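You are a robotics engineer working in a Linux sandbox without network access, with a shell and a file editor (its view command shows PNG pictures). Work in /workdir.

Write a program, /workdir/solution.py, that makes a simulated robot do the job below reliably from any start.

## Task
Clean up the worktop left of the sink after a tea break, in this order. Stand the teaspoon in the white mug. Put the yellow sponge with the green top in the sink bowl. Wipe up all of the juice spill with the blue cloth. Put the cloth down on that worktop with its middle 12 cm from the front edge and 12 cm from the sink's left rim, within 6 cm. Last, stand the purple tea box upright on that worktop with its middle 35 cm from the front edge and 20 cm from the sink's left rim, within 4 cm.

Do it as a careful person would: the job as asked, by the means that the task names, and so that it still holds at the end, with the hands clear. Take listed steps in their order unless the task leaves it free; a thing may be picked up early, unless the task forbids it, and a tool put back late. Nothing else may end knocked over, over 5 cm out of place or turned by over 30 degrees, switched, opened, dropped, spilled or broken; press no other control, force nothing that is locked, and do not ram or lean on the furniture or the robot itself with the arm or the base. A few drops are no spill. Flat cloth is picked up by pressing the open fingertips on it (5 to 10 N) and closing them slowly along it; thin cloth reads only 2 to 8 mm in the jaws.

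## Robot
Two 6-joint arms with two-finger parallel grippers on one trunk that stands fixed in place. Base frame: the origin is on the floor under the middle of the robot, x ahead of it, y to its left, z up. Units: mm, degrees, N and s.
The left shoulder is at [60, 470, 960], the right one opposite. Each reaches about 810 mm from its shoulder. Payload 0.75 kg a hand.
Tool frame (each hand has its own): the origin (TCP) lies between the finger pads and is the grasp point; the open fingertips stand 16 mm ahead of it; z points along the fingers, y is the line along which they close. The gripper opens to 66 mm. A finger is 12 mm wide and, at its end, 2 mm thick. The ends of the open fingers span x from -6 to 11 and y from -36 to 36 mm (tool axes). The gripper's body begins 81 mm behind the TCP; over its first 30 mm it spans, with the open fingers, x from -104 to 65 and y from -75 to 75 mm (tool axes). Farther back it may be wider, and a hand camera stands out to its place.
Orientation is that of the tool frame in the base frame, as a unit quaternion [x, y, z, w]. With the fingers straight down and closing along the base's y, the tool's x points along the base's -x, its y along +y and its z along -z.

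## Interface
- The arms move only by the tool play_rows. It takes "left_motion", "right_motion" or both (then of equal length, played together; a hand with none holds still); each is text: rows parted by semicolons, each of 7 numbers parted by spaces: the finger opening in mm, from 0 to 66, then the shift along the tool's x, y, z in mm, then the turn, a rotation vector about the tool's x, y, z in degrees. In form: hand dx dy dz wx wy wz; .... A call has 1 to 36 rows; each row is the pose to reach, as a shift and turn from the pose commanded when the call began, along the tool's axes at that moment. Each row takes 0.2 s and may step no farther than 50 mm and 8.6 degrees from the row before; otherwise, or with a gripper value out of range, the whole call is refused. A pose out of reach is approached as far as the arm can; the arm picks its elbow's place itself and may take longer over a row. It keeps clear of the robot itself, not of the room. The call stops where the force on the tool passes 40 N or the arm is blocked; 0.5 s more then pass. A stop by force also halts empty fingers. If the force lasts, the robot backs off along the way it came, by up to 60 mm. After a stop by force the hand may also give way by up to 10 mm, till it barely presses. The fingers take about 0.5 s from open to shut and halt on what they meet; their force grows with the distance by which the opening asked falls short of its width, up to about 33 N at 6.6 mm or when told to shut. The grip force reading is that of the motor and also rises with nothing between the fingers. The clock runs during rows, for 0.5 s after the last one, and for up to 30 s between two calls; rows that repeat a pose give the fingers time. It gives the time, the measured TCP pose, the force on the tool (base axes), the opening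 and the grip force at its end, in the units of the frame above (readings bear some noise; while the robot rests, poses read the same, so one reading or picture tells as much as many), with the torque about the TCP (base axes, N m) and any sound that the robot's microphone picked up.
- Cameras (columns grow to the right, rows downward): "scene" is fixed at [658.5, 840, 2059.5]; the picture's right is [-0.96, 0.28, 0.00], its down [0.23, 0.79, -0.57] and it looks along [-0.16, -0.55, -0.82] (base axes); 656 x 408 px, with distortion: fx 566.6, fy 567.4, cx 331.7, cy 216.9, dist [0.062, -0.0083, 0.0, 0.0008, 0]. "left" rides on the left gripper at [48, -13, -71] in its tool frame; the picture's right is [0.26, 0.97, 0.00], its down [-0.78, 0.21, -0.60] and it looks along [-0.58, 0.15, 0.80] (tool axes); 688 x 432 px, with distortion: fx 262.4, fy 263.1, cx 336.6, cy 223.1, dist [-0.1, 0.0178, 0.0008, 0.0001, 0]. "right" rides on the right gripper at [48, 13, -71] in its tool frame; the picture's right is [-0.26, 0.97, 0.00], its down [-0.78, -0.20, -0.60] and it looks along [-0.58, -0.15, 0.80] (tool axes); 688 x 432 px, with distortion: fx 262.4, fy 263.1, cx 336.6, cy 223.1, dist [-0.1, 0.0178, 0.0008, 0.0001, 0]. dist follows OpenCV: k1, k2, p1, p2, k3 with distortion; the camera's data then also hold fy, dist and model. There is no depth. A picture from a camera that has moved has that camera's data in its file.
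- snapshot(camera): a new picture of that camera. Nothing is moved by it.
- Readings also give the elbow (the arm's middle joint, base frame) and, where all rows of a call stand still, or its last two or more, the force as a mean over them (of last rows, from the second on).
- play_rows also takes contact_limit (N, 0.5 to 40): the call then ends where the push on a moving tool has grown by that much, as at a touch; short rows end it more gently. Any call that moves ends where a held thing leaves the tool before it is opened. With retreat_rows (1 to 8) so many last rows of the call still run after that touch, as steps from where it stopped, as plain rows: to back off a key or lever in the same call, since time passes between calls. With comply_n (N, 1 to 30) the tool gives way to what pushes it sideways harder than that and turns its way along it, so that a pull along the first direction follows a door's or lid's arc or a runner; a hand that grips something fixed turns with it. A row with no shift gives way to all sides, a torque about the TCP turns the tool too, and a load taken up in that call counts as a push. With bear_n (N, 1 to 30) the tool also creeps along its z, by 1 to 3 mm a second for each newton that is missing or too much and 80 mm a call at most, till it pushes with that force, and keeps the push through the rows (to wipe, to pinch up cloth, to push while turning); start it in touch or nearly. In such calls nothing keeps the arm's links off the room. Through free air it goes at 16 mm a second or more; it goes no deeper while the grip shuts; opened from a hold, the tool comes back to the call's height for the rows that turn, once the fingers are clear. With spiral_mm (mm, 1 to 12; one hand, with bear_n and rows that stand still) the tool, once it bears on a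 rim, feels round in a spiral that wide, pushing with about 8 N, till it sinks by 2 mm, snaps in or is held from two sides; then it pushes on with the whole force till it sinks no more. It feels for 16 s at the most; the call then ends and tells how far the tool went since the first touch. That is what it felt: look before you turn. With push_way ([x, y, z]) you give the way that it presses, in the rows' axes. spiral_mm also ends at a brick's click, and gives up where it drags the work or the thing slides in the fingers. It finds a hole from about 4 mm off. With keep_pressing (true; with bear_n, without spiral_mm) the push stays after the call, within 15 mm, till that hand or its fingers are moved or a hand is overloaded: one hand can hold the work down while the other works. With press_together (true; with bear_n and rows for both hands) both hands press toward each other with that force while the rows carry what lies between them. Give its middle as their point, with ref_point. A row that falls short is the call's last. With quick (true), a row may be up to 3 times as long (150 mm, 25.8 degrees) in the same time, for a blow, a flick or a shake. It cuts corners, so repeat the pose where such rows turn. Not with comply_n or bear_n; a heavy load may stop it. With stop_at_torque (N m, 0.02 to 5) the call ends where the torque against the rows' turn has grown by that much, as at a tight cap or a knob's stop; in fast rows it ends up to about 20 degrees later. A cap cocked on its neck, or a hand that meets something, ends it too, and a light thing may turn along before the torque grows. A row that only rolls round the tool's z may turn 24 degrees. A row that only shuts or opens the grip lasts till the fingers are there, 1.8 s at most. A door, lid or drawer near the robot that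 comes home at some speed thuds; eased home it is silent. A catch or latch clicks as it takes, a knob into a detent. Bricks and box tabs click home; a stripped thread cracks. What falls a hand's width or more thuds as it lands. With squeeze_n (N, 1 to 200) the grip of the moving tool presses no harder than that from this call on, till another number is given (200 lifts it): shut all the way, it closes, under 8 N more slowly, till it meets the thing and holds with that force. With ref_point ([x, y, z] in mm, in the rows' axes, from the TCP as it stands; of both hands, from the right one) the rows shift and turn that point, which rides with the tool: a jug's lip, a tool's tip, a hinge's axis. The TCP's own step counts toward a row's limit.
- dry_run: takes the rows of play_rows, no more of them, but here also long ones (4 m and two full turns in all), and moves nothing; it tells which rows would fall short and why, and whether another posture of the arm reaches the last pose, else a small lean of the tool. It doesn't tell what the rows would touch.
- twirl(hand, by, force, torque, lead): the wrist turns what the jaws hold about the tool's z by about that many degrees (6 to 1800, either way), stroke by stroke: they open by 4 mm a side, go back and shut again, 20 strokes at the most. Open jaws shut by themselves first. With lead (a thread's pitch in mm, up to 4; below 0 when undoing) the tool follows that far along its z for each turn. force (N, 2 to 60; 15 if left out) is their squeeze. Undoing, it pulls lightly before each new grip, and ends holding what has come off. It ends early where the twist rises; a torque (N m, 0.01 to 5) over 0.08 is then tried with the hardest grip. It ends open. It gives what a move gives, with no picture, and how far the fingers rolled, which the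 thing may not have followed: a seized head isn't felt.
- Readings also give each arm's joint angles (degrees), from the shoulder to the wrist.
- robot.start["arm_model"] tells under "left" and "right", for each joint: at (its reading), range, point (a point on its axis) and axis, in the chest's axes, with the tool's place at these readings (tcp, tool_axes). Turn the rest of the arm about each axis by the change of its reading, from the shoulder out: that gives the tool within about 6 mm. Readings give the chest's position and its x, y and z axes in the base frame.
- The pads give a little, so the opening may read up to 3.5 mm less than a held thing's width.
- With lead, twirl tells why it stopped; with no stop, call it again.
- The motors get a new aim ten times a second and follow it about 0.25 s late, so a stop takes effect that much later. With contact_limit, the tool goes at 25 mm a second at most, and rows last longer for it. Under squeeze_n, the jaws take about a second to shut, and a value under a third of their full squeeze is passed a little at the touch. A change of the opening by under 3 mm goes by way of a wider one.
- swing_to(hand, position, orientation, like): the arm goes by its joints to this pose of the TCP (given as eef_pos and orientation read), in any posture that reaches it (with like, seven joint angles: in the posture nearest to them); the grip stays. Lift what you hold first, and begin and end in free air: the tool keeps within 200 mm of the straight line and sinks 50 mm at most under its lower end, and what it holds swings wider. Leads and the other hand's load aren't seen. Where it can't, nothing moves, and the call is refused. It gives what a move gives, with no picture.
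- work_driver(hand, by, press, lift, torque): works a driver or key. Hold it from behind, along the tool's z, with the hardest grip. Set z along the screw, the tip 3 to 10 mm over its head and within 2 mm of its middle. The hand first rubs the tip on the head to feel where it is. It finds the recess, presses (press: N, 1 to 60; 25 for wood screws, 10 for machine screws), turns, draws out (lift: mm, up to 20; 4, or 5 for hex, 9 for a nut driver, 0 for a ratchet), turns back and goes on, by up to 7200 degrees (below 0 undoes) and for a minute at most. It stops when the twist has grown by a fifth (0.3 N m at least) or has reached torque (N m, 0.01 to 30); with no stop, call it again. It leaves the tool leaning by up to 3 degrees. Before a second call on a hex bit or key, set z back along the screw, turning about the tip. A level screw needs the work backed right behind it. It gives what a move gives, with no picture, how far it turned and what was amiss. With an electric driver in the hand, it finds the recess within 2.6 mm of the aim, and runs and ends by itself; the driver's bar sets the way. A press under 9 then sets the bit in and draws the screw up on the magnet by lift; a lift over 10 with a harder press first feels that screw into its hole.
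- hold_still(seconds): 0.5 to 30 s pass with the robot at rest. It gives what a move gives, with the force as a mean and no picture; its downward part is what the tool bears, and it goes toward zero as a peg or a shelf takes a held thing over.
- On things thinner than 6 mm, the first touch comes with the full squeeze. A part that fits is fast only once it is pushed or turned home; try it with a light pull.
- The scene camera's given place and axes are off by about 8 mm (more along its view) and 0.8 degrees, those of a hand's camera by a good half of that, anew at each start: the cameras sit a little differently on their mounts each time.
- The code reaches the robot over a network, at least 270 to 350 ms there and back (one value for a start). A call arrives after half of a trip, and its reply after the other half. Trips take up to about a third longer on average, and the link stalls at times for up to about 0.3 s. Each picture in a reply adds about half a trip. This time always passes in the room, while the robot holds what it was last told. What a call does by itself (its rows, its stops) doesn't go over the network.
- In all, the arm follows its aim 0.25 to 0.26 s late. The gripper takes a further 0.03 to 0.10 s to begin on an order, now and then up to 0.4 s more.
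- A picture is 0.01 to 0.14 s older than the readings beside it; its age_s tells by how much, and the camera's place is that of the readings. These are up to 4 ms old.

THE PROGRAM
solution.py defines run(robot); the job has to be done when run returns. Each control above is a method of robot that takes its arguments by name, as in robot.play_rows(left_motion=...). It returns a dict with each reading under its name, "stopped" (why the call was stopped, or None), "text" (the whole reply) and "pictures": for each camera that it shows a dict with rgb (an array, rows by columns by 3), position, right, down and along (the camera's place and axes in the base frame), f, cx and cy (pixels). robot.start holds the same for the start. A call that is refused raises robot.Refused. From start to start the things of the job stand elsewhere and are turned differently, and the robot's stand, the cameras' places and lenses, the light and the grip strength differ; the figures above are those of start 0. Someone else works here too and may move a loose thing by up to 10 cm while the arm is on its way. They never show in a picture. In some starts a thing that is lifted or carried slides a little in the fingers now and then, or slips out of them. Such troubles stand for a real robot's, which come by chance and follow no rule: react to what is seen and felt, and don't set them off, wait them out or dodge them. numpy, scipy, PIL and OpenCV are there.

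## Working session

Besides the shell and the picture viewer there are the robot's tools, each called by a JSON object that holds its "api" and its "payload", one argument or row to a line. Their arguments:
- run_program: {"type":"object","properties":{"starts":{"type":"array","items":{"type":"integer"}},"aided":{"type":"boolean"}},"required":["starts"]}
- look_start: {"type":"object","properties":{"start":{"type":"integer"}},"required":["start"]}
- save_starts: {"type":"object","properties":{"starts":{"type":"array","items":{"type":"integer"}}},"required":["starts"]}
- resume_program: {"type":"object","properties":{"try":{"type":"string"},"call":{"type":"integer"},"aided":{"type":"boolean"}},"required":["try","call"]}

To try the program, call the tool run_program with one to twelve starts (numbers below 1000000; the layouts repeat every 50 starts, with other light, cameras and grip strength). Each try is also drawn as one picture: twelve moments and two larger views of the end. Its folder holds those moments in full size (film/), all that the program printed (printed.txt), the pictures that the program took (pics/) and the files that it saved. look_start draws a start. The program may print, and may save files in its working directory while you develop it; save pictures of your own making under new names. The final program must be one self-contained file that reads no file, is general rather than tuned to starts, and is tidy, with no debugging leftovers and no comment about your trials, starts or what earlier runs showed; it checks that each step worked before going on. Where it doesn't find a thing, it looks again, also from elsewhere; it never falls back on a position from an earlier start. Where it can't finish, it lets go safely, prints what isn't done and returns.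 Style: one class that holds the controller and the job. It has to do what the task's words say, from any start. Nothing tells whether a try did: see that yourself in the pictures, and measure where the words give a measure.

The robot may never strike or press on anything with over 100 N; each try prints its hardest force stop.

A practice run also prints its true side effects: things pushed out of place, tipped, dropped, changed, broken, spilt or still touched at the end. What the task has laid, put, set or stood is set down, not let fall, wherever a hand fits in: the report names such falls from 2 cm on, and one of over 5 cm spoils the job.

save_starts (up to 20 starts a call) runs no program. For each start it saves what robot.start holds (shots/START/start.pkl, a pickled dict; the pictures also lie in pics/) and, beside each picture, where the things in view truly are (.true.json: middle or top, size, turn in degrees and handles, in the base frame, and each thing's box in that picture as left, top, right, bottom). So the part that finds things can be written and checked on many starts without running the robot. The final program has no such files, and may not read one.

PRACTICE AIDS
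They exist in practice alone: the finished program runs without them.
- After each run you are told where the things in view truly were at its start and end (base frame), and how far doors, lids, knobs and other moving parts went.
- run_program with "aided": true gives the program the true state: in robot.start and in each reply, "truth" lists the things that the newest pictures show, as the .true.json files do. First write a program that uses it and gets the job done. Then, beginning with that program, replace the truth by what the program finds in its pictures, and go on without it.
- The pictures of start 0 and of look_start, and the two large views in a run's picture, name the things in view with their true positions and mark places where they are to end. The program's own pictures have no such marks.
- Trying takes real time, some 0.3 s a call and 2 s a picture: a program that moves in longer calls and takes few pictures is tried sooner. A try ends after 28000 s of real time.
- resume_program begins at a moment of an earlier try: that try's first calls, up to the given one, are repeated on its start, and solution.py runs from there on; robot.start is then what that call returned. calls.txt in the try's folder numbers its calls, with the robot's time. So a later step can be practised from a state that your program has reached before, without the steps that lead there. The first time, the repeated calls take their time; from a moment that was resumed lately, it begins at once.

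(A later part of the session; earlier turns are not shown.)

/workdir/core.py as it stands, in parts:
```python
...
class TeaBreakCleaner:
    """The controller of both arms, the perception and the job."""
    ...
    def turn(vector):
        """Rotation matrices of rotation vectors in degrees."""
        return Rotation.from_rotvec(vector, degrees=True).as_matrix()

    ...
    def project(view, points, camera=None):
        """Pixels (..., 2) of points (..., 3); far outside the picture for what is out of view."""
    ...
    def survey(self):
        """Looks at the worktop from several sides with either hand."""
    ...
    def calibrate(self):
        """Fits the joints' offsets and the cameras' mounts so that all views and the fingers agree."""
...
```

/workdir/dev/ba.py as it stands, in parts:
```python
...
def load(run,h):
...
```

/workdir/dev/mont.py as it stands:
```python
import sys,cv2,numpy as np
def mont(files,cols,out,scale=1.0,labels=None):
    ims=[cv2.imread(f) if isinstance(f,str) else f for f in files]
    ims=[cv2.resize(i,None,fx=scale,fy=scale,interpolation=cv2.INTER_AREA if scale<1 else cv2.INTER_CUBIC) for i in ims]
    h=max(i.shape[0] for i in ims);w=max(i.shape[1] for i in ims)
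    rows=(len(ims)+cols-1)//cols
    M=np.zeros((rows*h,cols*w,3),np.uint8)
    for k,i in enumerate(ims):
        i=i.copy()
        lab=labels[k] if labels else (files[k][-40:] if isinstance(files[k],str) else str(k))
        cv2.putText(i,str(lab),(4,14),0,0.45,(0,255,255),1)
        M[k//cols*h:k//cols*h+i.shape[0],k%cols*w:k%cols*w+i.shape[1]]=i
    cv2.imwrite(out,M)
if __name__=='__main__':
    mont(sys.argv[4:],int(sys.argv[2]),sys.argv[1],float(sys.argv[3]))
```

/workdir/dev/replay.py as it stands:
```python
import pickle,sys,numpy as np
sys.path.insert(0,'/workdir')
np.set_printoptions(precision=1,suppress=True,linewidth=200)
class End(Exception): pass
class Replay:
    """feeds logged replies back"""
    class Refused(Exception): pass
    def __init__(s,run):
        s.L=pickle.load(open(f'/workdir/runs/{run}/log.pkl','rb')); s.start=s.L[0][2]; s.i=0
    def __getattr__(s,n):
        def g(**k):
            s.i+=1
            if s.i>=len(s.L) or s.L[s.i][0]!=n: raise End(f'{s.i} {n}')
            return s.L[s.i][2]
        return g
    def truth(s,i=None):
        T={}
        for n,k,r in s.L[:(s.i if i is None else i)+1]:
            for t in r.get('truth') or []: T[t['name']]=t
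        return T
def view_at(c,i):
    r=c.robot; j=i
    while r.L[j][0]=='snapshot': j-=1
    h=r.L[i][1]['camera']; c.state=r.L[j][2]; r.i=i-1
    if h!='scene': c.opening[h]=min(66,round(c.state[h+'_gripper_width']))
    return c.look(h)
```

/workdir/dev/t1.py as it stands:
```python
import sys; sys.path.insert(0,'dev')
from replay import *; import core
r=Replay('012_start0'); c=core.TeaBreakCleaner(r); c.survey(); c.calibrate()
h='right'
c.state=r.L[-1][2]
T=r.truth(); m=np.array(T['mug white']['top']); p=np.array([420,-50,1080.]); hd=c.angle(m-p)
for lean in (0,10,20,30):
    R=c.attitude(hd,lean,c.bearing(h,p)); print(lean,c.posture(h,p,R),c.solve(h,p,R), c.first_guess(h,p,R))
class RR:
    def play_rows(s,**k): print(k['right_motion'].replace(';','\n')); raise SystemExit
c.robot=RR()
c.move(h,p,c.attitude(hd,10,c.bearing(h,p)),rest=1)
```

```bash
cd /workdir && sed -i 's/attitude(hd,10,/attitude(hd,20,/' dev/t1.py && python3 dev/t1.py | tail -18
```

```text
0 None (array([ 49.4,  98.7,  14. ,  -0.2, 541.9, -27.5]), np.float64(436.85277079314983)) [ 49.4  35.   70.    0.   75.  -27.4]
10 None (array([ 49.4,  49. ,  14. ,  -0. , 113.3, -27.4]), np.float64(38.987963754413045)) [ 49.4  35.   70.    0.   65.  -27.4]
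20 [ 47.6  27.8  48.9   3.6  83.7 -28.3] (array([ 49.4,  28. ,  48.3,  -0. ,  83.7, -27.3]), np.float64(0.0009308348532438294)) [ 49.4  35.   70.    0.   55.  -27.4]
30 [ 47.6  19.   65.8   3.6  65.6 -28.3] (array([ 49.4,  19.2,  65.2,  -0. ,  65.6, -27.3]), np.float64(0.019103011219431795)) [ 49.4  35.   70.    0.   45.  -27.4]
66.00 -6.13 3.22 1.59 -0.16 0.34 -0.62
 66.00 -17.58 34.06 6.35 -1.05 -1.13 -10.53
 66.00 -29.29 64.79 11.07 -1.96 -2.60 -19.28
 66.00 -41.24 95.45 15.74 -2.88 -4.11 -27.08
 66.00 -53.39 126.09 20.36 -3.77 -5.64 -34.10
 66.00 -65.69 156.72 24.93 -4.62 -7.23 -40.51
 66.00 -78.12 187.36 29.45 -5.42 -8.88 -46.42
 66.00 -90.64 218.02 33.92 -6.15 -10.58 -51.93
 66.00 -103.24 248.71 38.34 -6.82 -12.35 -57.14
 66.00 -115.89 279.41 42.70 -7.42 -14.19 -62.09
 66.00 -128.56 310.15 47.01 -7.94 -16.09 -66.85
 66.00 -140.43 340.04 51.65 -8.30 -17.69 -71.50
 66.00 -153.13 370.81 55.89 -8.64 -19.73 -76.03
 66.00 -153.13 370.81 55.89 -8.64 -19.73 -76.03
```

```bash
cd /workdir && cat > dev/cache.py <<'E'
# caches calibrated controllers + views + truth of logged runs
import sys,glob,os; sys.path.insert(0,'dev')
from replay import *; import core
for run in sys.argv[1:]:
    r=Replay(run); c=core.TeaBreakCleaner(r); c.survey(); c.calibrate()
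    views=[]
    for i,(n,k,x) in enumerate(r.L):
        if n=='snapshot' and k['camera']!='scene':
            v=view_at(c,i); v['i']=i; v['truth']=r.truth(i); views.append(v)
    last={}
    for i,(n,k,x) in enumerate(r.L):
        for t in x.get('truth') or []:
            p=np.array(t.get('centre',t.get('top',[0,0,0])))
            if t['name'] in last and np.linalg.norm(p-last[t['name']])>3: print(run,i,t['name'],last[t['name']],p)
            last[t['name']]=p
    d={k:v for k,v in c.__dict__.items() if k not in('robot','views')}
    os.makedirs('cache',exist_ok=True); pickle.dump((d,views,r.start),open(f'cache/{run}.pkl','wb'))
E
python3 dev/cache.py $(ls runs | grep 012) 009_start2 010_start1 2>&1 | grep -v calibrated | head -40; du -sh cache runs; df -h /workdir | tail -1; python3 - <<'E'
import pickle
d,v,s=pickle.load(open('/workdir/cache/012_start0.pkl','rb'))
for k,t in v[-1]['truth'].items(): print(t)
E
```

```text
009_start2 47 sponge [421.  62. 866.] [420.  70. 902.]
009_start2 49 sponge [421.  70. 903.] [422.  65. 868.]
009_start2 50 sponge [422.  65. 868.] [410.  70. 871.]
009_start2 51 sponge [410.  70. 871.] [421.  59. 866.]
009_start2 70 tea box [425. 226. 889.] [418. 230. 917.]
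009_start2 73 tea box [418. 230. 918.] [423. 224. 889.]
010_start1 46 teaspoon [491. 182. 857.] [491. 182. 983.]
010_start1 48 teaspoon [491. 182. 984.] [ 566.  406. 1048.]
010_start1 49 teaspoon [ 566.  406. 1048.] [ 592.  423. 1058.]
010_start1 50 teaspoon [ 592.  423. 1058.] [ 594.  420. 1034.]
010_start1 53 teaspoon [ 594.  420. 1033.] [595. 421. 928.]
010_start1 56 teaspoon [595. 421. 927.] [605. 418. 918.]
010_start1 77 blue cloth [ 347. -157.  860.] [ 344. -146.  878.]
010_start1 80 sponge [389.  38. 866.] [397.  67. 866.]
010_start1 80 blue cloth [ 344. -146.  878.] [542.  25. 894.]
010_start1 82 blue cloth [542.  25. 894.] [544.  19. 862.]
010_start1 84 blue cloth [544.  19. 862.] [634. 140. 863.]
010_start1 86 blue cloth [634. 140. 863.] [535. 180. 985.]
287M	cache
824M	runs
/dev/vda        252G  2.5G   79G   4% /
{'name': 'teaspoon', 'centre': [510.0, 293.0, 857.0], 'size': [140.0, 29.0, 14.0], 'yaw': -106.0, 'tilt': 0, 'foot_top_z': [850.0, 864.0], 'handles': [[515.0, 312.0, 857.0]]}
{'name': 'mug white', 'top': [532.0, 424.0, 857.0], 'size': [51.0, 51.0], 'yaw': 177.0}
{'name': 'sponge', 'centre': [367.0, 27.0, 866.0], 'corners': [[408.0, 62.0, 879.0], [350.0, 78.0, 853.0], [326.0, -8.0, 853.0], [384.0, -24.0, 853.0]], 'top_z': 882.0}
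{'name': 'sink bowl', 'top': [676.0, -267.0, 712.0], 'size': [270.0, 320.0], 'yaw': -90.0}
{'name': 'blue cloth', 'centre': [394.0, -153.0, 856.0], 'corners': [[452.0, -53.0, 863.0], [345.0, -40.0, 851.0], [339.0, -254.0, 859.0], [440.0, -257.0, 853.0]], 'top_z': 873.0, 'own_corners': [[345.0, -40.0, 851.0], [347.0, -58.0, 860.0], [361.0, -43.0, 857.0], [359.0, -48.0, 855.0]], 'lies_open': 0.27}
{'name': 'tea box', 'centre': [386.0, 227.0, 889.0], 'size': [140.0, 66.0, 78.0], 'yaw': 94.0, 'tilt': 0, 'foot_top_z': [850.0, 928.0]}
{'name': 'mug', 'centre': [514.0, 425.0, 897.0], 'size': [116.0, 78.0, 95.0], 'yaw': 177.0, 'tilt': 0, 'foot_top_z': [850.0, 945.0], 'handles': [[461.0, 428.0, 905.0]]}
{'name': 'left worktop', 'top': [688.0, 580.0, 850.0], 'size': [1220.0, 690.0], 'yaw': -90.0}
```

```bash
cd /workdir && cat > dev/ld.py <<'E'
import sys,glob,os,pickle,time,cv2,numpy as np; sys.path.insert(0,'/workdir/dev'); sys.path.insert(0,'/workdir')
np.set_printoptions(precision=1,suppress=True,linewidth=200)
import core
from mont import mont
RUNS=sorted([os.path.basename(f)[:-4] for f in glob.glob('/workdir/cache/*.pkl')],key=lambda s:(int(s.split('start')[1]),s))
class Rb: pass
def load(run,cls=None):
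    d,views,start=pickle.load(open(f'/workdir/cache/{run}.pkl','rb'))
    r=Rb(); r.start=start; c=(cls or core.TeaBreakCleaner)(r); 
    for k in('offset','fingers'): c.__dict__[k]=d[k]
    c.views=views[:16]; c.all=views; T=views[15]['truth']; s=T['sink bowl']['top']; T['fx']=s[0]-336; T['ry']=s[1]+217
    return c,T
def g(im,p=.7): return (255*(np.clip(im,0,255)/255.)**p).astype(np.uint8)[...,::-1].copy()
E
cat > dev/t2.py <<'E'
from ld import *
c,T=load('012_start12')
mont([g(v['rgb']) for v in c.all],4,'v/a.jpg',.65)
E
python3 dev/t2.py
```

```text
(no output)
```

View /workdir/v/a.jpg

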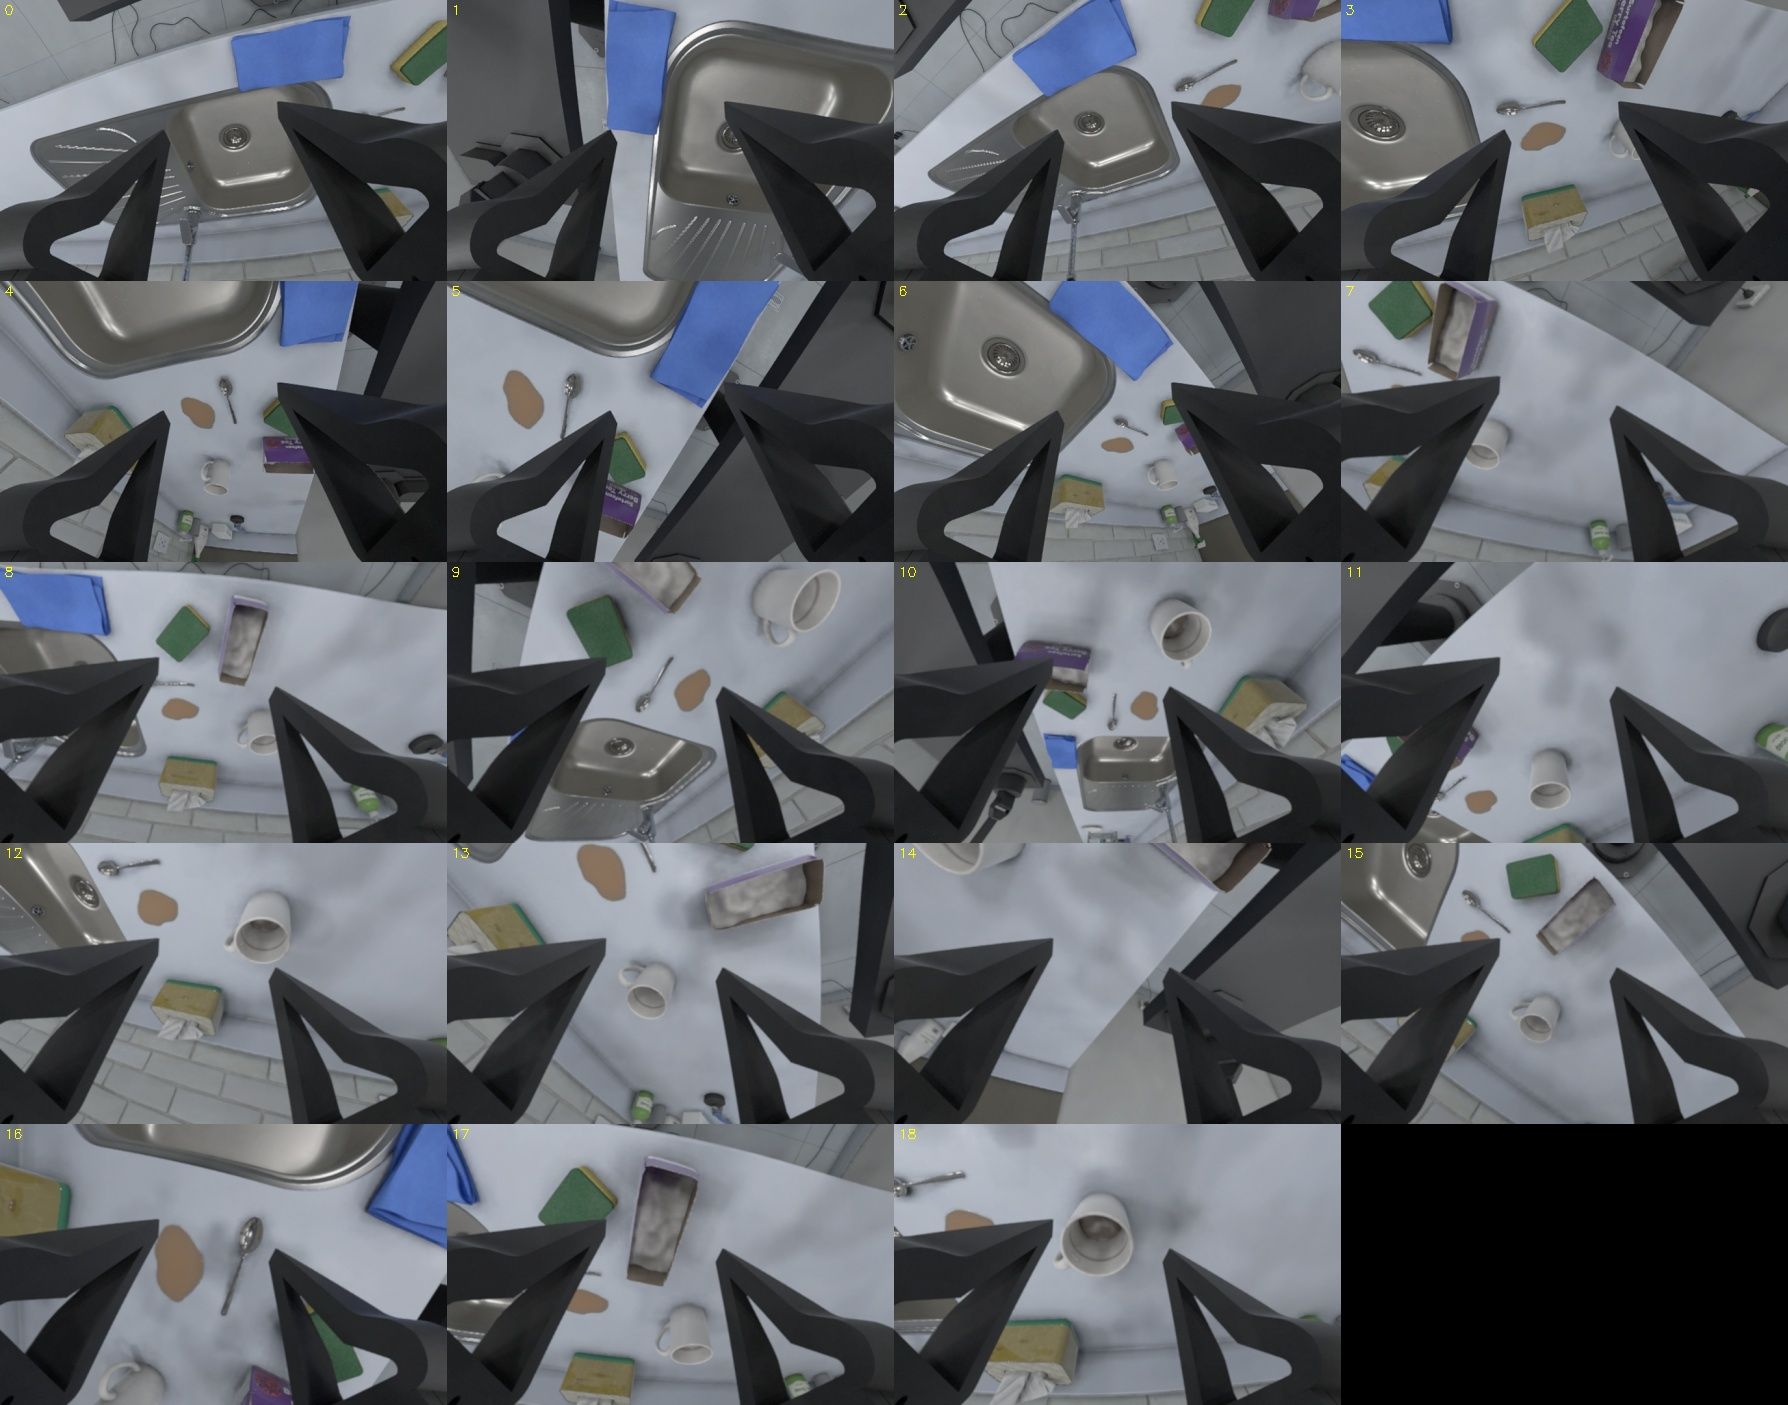

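```bash
cd /workdir && cat > dev/t3.py <<'E'
from ld import *
np.set_printoptions(precision=2)
def samp(c,v,P):
    u=np.round(c.project(v,P)).astype(int); H,W=v['rgb'].shape[:2]
    ok=(u[:,0]>=0)&(u[:,0]<W)&(u[:,1]>=0)&(u[:,1]<H); u=u[ok]; u=u[~c.fingers[v['hand']][u[:,1],u[:,0]]]
    return v['rgb'][u[:,1],u[:,0]].astype(float)
rng=np.random.default_rng(0)
for run in RUNS:
    c,T=load(run)
    for h in('left','right'):
        V=[v for v in c.views if v['hand']==h]
        P=np.c_[rng.uniform(380,750,3000),rng.uniform(-30,600,3000),np.full(3000,850)]
        S=[samp(c,v,P) for v in V]; M=np.array([np.median(s,0) for s in S if len(s)>100]); ref=np.median(np.concatenate(S),0)
        def col(p,r):
            P=np.array(p)+np.c_[rng.uniform(-r,r,(200,2)),np.zeros(200)]
            s=np.log((np.concatenate([samp(c,v,P) for v in V])+4)/(ref+4)); s=np.c_[s[:,1],s[:,0]-s[:,1],s[:,2]-s[:,1]]
            return np.median(s,0)
        m=T['mug white']['top']
        print(run[9:],h[0],ref,M[:,1].min(),M[:,1].max(),'spo',col([*T['sponge']['centre'][:2],882],15),'clo',col(T['blue cloth']['centre'],30),'spi',col([T['fx']+305,T['ry']+130,850],12),'mug',col([m[0],m[1],910],15))
E
python3 dev/t3.py
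```

```text
0 l [118. 124. 132.] 111.0 140.0 spo [-0.71 -0.45 -0.43] clo [-0.47 -0.35  0.58] spi [-0.5   0.3  -0.34] mug [-0.48  0.05 -0.1 ]
0 r [122. 130. 139.] 118.0 158.0 spo [-0.65 -0.43 -0.42] clo [-0.52 -0.34  0.59] spi [-0.58  0.31 -0.34] mug [-0.2   0.04 -0.06]
1 l [112. 122. 137.] 112.0 143.0 spo [-0.66 -0.45 -0.41] clo [-0.4  -0.36  0.59] spi [-0.49  0.3  -0.34] mug [-0.27  0.04 -0.08]
1 r [127. 145. 168.] 99.5 158.0 spo [-0.74 -0.45 -0.4 ] clo [-0.5  -0.36  0.58] spi [-0.53  0.3  -0.33] mug [-0.06  0.05 -0.07]
2 l [125. 133. 142.] 122.0 142.0 spo [-0.73 -0.44 -0.42] clo [-0.49 -0.35  0.59] spi [-0.51  0.31 -0.35] mug [-0.04  0.05 -0.07]
2 r [135. 139. 147.] 110.0 151.0 spo [-0.71 -0.42 -0.41] clo [-0.5  -0.34  0.59] spi [-0.54  0.31 -0.34] mug [-0.04  0.04 -0.06]
3 l [106. 126. 147.] 121.0 144.0 spo [-0.72 -0.45 -0.41] clo [-0.38 -0.35  0.58] spi [-0.54  0.3  -0.34] mug [-0.51  0.06 -0.09]
3 r [117. 130. 144.] 123.0 147.0 spo [-0.71 -0.44 -0.41] clo [-0.52 -0.36  0.59] spi [-0.55  0.3  -0.34] mug [-0.11  0.04 -0.06]
4 l [123. 126. 130.] 119.0 147.0 spo [-0.63 -0.44 -0.43] clo [-0.46 -0.35  0.59] spi [-0.45  0.3  -0.35] mug [-0.74  0.07 -0.11]
4 r [129. 138. 146.] 123.0 154.0 spo [-0.75 -0.44 -0.42] clo [-0.54 -0.35  0.59] spi [-0.54  0.3  -0.35] mug [-0.1   0.04 -0.07]
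5 l [114. 127. 144.] 112.0 143.0 spo [-0.75 -0.44 -0.42] clo [-0.53 -0.35  0.59] spi [-0.49  0.31 -0.35] mug [-1.11  0.09 -0.12]
5 r [ 99. 110. 124.] 100.0 137.0 spo [-0.73 -0.46 -0.42] clo [-0.49 -0.35  0.6 ] spi [-0.56  0.32 -0.36] mug [-0.09  0.05 -0.07]
6 l [109. 119. 133.] 108.0 126.0 spo [-0.77 -0.45 -0.42] clo [-0.55 -0.36  0.6 ] spi [-0.55  0.32 -0.36] mug [-0.55  0.06 -0.09]
6 r [121. 134. 148.] 125.0 155.0 spo [-0.75 -0.44 -0.41] clo [-0.57 -0.35  0.59] spi [-0.58  0.31 -0.35] mug [-0.08  0.04 -0.07]
7 l [134. 140. 147.] 132.5 152.0 spo [-0.71 -0.43 -0.41] clo [-0.45 -0.35  0.59] spi [-0.52  0.3  -0.35] mug [-0.04  0.04 -0.07]
7 r [136. 137. 142.] 130.0 145.0 spo [-0.79 -0.44 -0.43] clo [-0.49 -0.35  0.59] spi [-0.53  0.31 -0.36] mug [-0.01  0.04 -0.06]
9 l [122. 137. 153.] 126.0 152.0 spo [-0.66 -0.43 -0.4 ] clo [-0.48 -0.35  0.6 ] spi [-0.49  0.3  -0.33] mug [-0.89  0.07 -0.1 ]
9 r [119. 123. 132.] 117.0 136.0 spo [-0.69 -0.43 -0.42] clo [-0.49 -0.35  0.59] spi [-0.5   0.31 -0.35] mug [-0.08  0.04 -0.07]
11 l [123. 132. 144.] 120.0 144.0 spo [-0.72 -0.43 -0.41] clo [-0.47 -0.34  0.6 ] spi [-0.48  0.3  -0.33] mug [-0.77  0.07 -0.1 ]
11 r [123. 131. 146.] 122.0 148.0 spo [-0.73 -0.44 -0.42] clo [-0.49 -0.34  0.59] spi [-0.52  0.31 -0.35] mug [-0.12  0.04 -0.06]
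12 l [122. 128. 139.] 120.0 135.0 spo [-0.71 -0.44 -0.42] clo [-0.5  -0.35  0.59] spi [-0.48  0.3  -0.35] mug [-0.46  0.06 -0.09]
12 r [114. 120. 129.] 112.0 133.0 spo [-0.73 -0.45 -0.42] clo [-0.44 -0.35  0.6 ] spi [-0.48  0.3  -0.34] mug [-0.05  0.03 -0.06]
15 l [123. 134. 148.] 119.0 144.0 spo [-0.71 -0.44 -0.42] clo [-0.52 -0.35  0.58] spi [-0.52  0.3  -0.34] mug [-0.58  0.05 -0.1 ]
15 r [137. 152. 167.] 147.0 167.0 spo [-0.79 -0.43 -0.4 ] clo [-0.56 -0.34  0.6 ] spi [-0.57  0.31 -0.34] mug [-0.02  0.04 -0.05]
17 l [133. 138. 148.] 129.0 145.0 spo [-0.68 -0.43 -0.41] clo [-0.54 -0.34  0.59] spi [-0.51  0.29 -0.33] mug [-0.56  0.06 -0.1 ]
17 r [130. 137. 146.] 133.0 148.0 spo [-0.79 -0.43 -0.42] clo [-0.54 -0.34  0.59] spi [-0.54  0.31 -0.34] mug [-0.07  0.04 -0.07]
19 l [127. 139. 152.] 130.0 156.0 spo [-0.71 -0.43 -0.41] clo [-0.56 -0.35  0.59] spi [-0.49  0.3  -0.33] mug [-1.07  0.09 -0.11]
19 r [128. 139. 153.] 132.0 159.0 spo [-0.71 -0.44 -0.41] clo [-0.44 -0.34  0.58] spi [-0.51  0.31 -0.34] mug [-0.14  0.04 -0.06]
```

```bash
cd /workdir && cat > dev/t4.py <<'E'
from ld import *
rng=np.random.default_rng(0)
def samp(c,v,P):
    u=np.round(c.project(v,P)).astype(int); H,W=v['rgb'].shape[:2]
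    ok=(u[:,0]>=0)&(u[:,0]<W)&(u[:,1]>=0)&(u[:,1]<H); u=u[ok]; u=u[~c.fingers[v['hand']][u[:,1],u[:,0]]]
    return v['rgb'][u[:,1],u[:,0]].astype(float)
ims=[]
for run in ('012_start12','012_start5','012_start0','012_start19'):
    c,T=load(run)
    for k in (4,13,16,18):
        v=c.all[k]
        P=np.c_[rng.uniform(380,750,3000),rng.uniform(-30,600,3000),np.full(3000,850)]
        ref=np.median(np.log(samp(c,v,P)+4),0)
        L=np.log(cv2.GaussianBlur(v['rgb'].astype(np.float32),(0,0),1.0)+4)-ref
        w=L[...,0]-L[...,2]
        ims.append(cv2.applyColorMap(np.clip(64+w*800,0,255).astype(np.uint8),cv2.COLORMAP_VIRIDIS))
mont(ims,4,'v/a.jpg',.65)
E
python3 dev/t4.py
```

```text
(no output)
```

View /workdir/v/a.jpg

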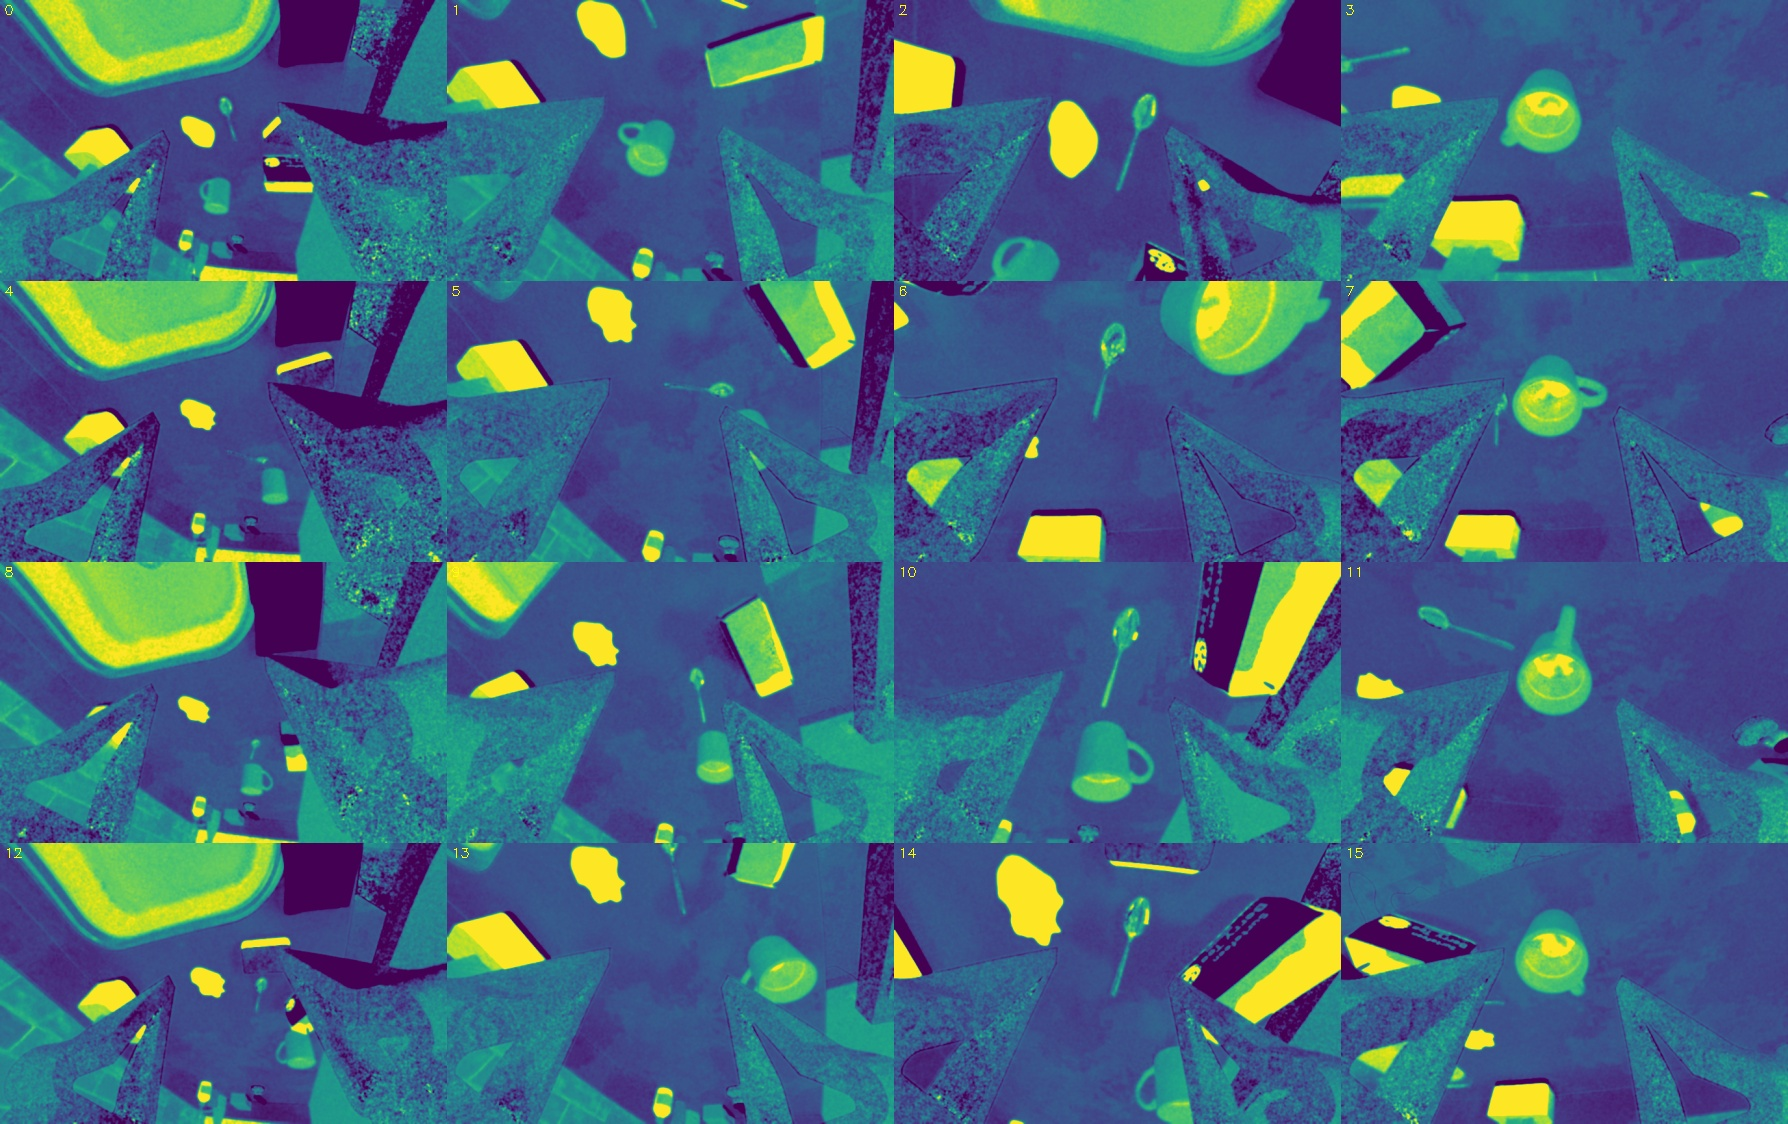

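```bash
cd /workdir
cat > dev/t5.py <<'E'
from ld import *
rng=np.random.default_rng(0)
def px(c,v,P):
    u=np.round(c.project(v,P)).astype(int); H,W=v['rgb'].shape[:2]
    ok=(u[:,0]>=0)&(u[:,0]<W)&(u[:,1]>=0)&(u[:,1]<H); u[~ok]=0; ok&=~c.fingers[v['hand']][u[:,1],u[:,0]]
    return u,ok
G={'tea box':np.mgrid[-84:85:2,-50:51:2,0:92:2],'mug white':np.mgrid[-50:91:2,-50:51:2,0:104:2],'teaspoon':np.mgrid[-80:81:1,-20:21:1,-4:22:2]}
A={k:np.zeros((2,)+v.shape[1:]) for k,v in G.items()}
Hh=np.zeros((300,300)); Hc=np.zeros((300,300,3))
for run in RUNS:
    c,T=load(run); refs=[]
    for v in c.all[:19 if '012' in run else 16]:
        P=np.c_[rng.uniform(380,750,3000),rng.uniform(-30,600,3000),np.full(3000,850)]
        u,ok=px(c,v,P); L=np.log(cv2.GaussianBlur(v['rgb'].astype(np.float32),(0,0),.7)+4); L=np.dstack([L[...,1],L[...,0]-L[...,1],L[...,2]-L[...,1]])
        if ok.sum()<100: continue
        ref=np.median(L[u[ok,1],u[ok,0]],0); refs.append((v['hand']=='left',*ref)); L-=ref
        bare=(np.hypot(L[...,1],L[...,2])<.035)&(L[...,0]>-.6)
        i=np.clip((L[...,1:]*120+150).astype(int),0,299)[~c.fingers[v['hand']]&(L[...,0]>-1.8)]; np.add.at(Hh,(i[:,1],i[:,0]),1); np.add.at(Hc,(i[:,1],i[:,0]),v['rgb'][~c.fingers[v['hand']]&(L[...,0]>-1.8)])
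        for k,gr in G.items():
            t=T[k]; p=np.r_[t.get('centre',t.get('top'))[:2],850]
            if np.linalg.norm(p-v['eye'])>420: continue
            u,ok=px(c,v,gr.reshape(3,-1).T@c.turn(t['yaw']*core.UP).T+p)
            A[k][0]+=(ok&bare[u[:,1],u[:,0]]).reshape(gr.shape[1:]); A[k][1]+=ok.reshape(gr.shape[1:])
    refs=np.array(refs); print(run,[np.ptp(refs[refs[:,0]==h,1:],axis=0).round(3).tolist() for h in(0,1)])
def im(a,s): 
    a=cv2.applyColorMap((255*np.clip(a*2.5,0,1)**.5).astype(np.uint8),cv2.COLORMAP_TURBO); return cv2.resize(a,None,fx=s,fy=s,interpolation=0)
b,m,s=[A[k][0]/A[k][1] for k in G]; pickle.dump((b,m,s),open('v/hull.pkl','wb'))
ims=[im(b[:,:,z].T[::-1],6) for z in(1,20,36)]+[im(b[x,:,::-1].T,6) for x in(15,42,69)]+[im(b[:,27,::-1].T,6),im(m[:,25,::-1].T,6),np.vstack([im(s[:,:,z].T,3) for z in(5,7)]+[im(s[:,20,::-1].T.repeat(2,0),3)])]
mont(ims,3,'v/a.jpg')
col=Hc/np.maximum(Hh,1)[...,None]; col=col/np.maximum(col.max(2,keepdims=True),1)*np.clip(np.log10(Hh+1)/4.2-.25,0,1)[...,None]*330
col=cv2.resize(np.clip(col,0,255).astype(np.uint8)[...,::-1],None,fx=3,fy=3,interpolation=0)
for t in np.arange(-1.2,1.3,.2):
    q=int(450+360*t); cv2.putText(col,'%.1f'%t,(q-10,895),0,.4,(255,255,255)); cv2.putText(col,'%.1f'%t,(0,q+4),0,.4,(255,255,255)); col[q,::6]=90; col[::6,q]=90
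cv2.imwrite('v/b.jpg',col)
E
python3 dev/t5.py
```

```text
012_start0 [[0.29499998688697815, 0.004000000189989805, 0.003000000026077032], [0.2199999988079071, 0.010999999940395355, 0.004999999888241291]]
010_start1 [[0.27399998903274536, 0.004999999888241291, 0.009999999776482582], [0.2460000067949295, 0.004999999888241291, 0.0020000000949949026]]
009_start2 [[0.37400001287460327, 0.00800000037997961, 0.06700000166893005], [0.14499999582767487, 0.006000000052154064, 0.0020000000949949026]]
012_start3 [[0.16899999976158142, 0.004000000189989805, 0.0020000000949949026], [0.16699999570846558, 0.00800000037997961, 0.004999999888241291]]
012_start4 [[0.21199999749660492, 0.004999999888241291, 0.003000000026077032], [0.23899999260902405, 0.00800000037997961, 0.006000000052154064]]
012_start5 [[0.3059999942779541, 0.004999999888241291, 0.004000000189989805], [0.23999999463558197, 0.006000000052154064, 0.00800000037997961]]
012_start6 [[0.2070000022649765, 0.004000000189989805, 0.0010000000474974513], [0.31700000166893005, 0.007000000216066837, 0.004999999888241291]]
012_start7 [[0.12200000137090683, 0.003000000026077032, 0.006000000052154064], [0.11800000071525574, 0.004999999888241291, 0.003000000026077032]]
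012_start9 [[0.1550000011920929, 0.006000000052154064, 0.004999999888241291], [0.18700000643730164, 0.00800000037997961, 0.004000000189989805]]
012_start11 [[0.1889999955892563, 0.004000000189989805, 0.003000000026077032], [0.20499999821186066, 0.00800000037997961, 0.004999999888241291]]
012_start12 [[0.16699999570846558, 0.004999999888241291, 0.0020000000949949026], [0.1979999989271164, 0.006000000052154064, 0.006000000052154064]]
012_start15 [[0.1340000033378601, 0.003000000026077032, 0.0020000000949949026], [0.1850000023841858, 0.00800000037997961, 0.004000000189989805]]
012_start17 [[0.11299999803304672, 0.004000000189989805, 0.0020000000949949026], [0.20800000429153442, 0.008999999612569809, 0.004000000189989805]]
012_start19 [[0.1420000046491623, 0.0, 0.0020000000949949026], [0.16599999368190765, 0.004999999888241291, 0.003000000026077032]]
```

View /workdir/v/a.jpg

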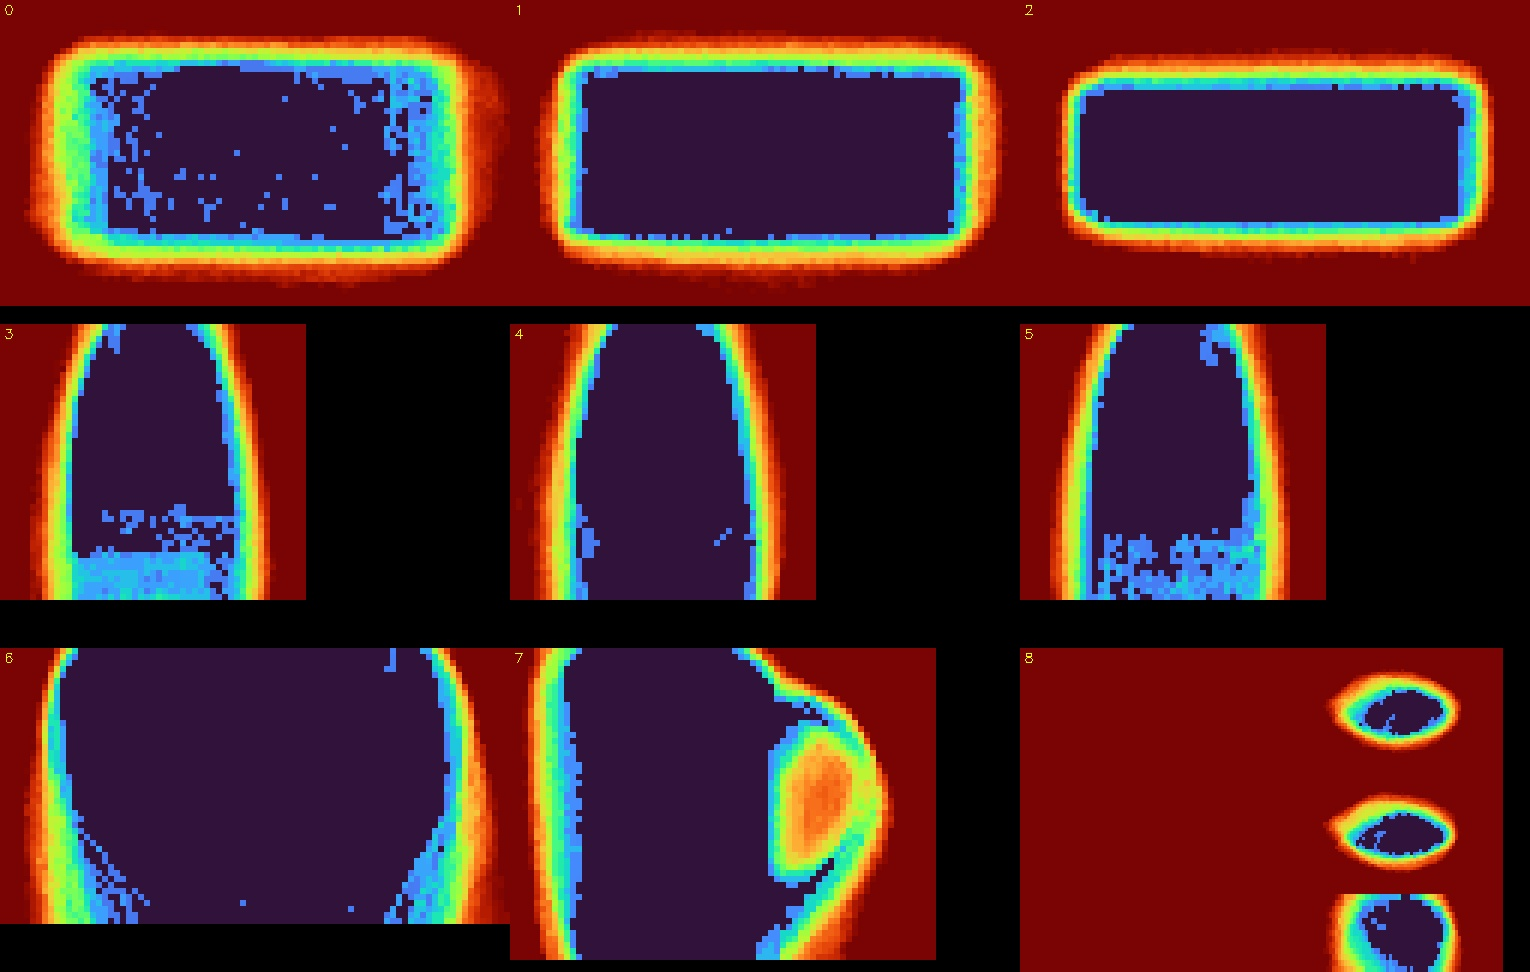

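View /workdir/v/b.jpg

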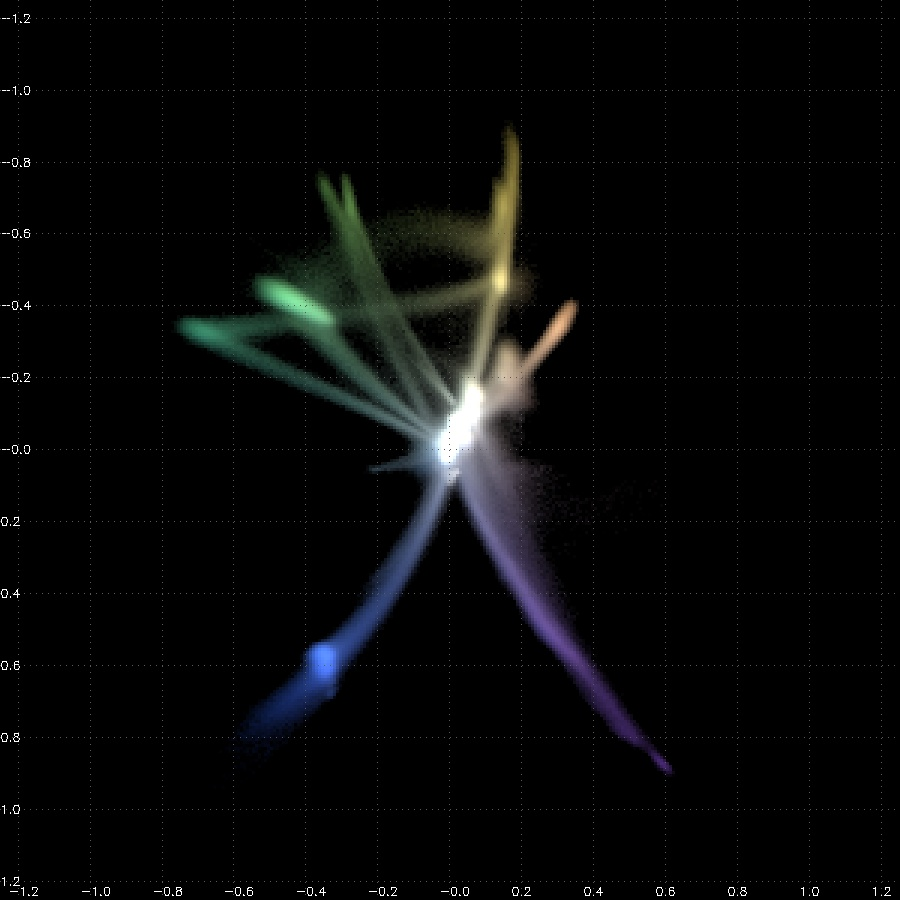

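```bash
cd /workdir && cat > dev/t6.py <<'E'
from ld import *
ims=[]
def crop(c,v,t,z,a,b,s=2):
    p=np.r_[t.get('centre',t.get('top'))[:2],z]; Y,X=np.mgrid[b:-b:-1/s,-a:a:1/s]
    u=c.project(v,np.dstack([X,Y,0*X])@c.turn(t['yaw']*core.UP).T+p).astype(np.float32)
    return g(cv2.remap(v['rgb'],u,None,cv2.INTER_CUBIC))
for run in RUNS:
    if '012' not in run: continue
    c,T=load(run)
    b=crop(c,c.all[17],T['tea box'],928,90,50); cv2.rectangle(b,(40,34),(320,166),(0,255,0))
    s=crop(c,c.all[16],T['teaspoon'],857,90,25); cv2.rectangle(s,(40,21),(320,79),(0,255,0)); s[50,::4]=(0,255,0)
    m=crop(c,c.all[18],T['mug white'],945,50,75); cv2.circle(m,(100,150),78,(0,255,0))
    ims.append(np.hstack([np.vstack([b,s]),m]))
mont(ims,3,'v/a.jpg',labels=[r for r in RUNS if '012' in r])
E
python3 dev/t6.py
```

```text
(no output)
```

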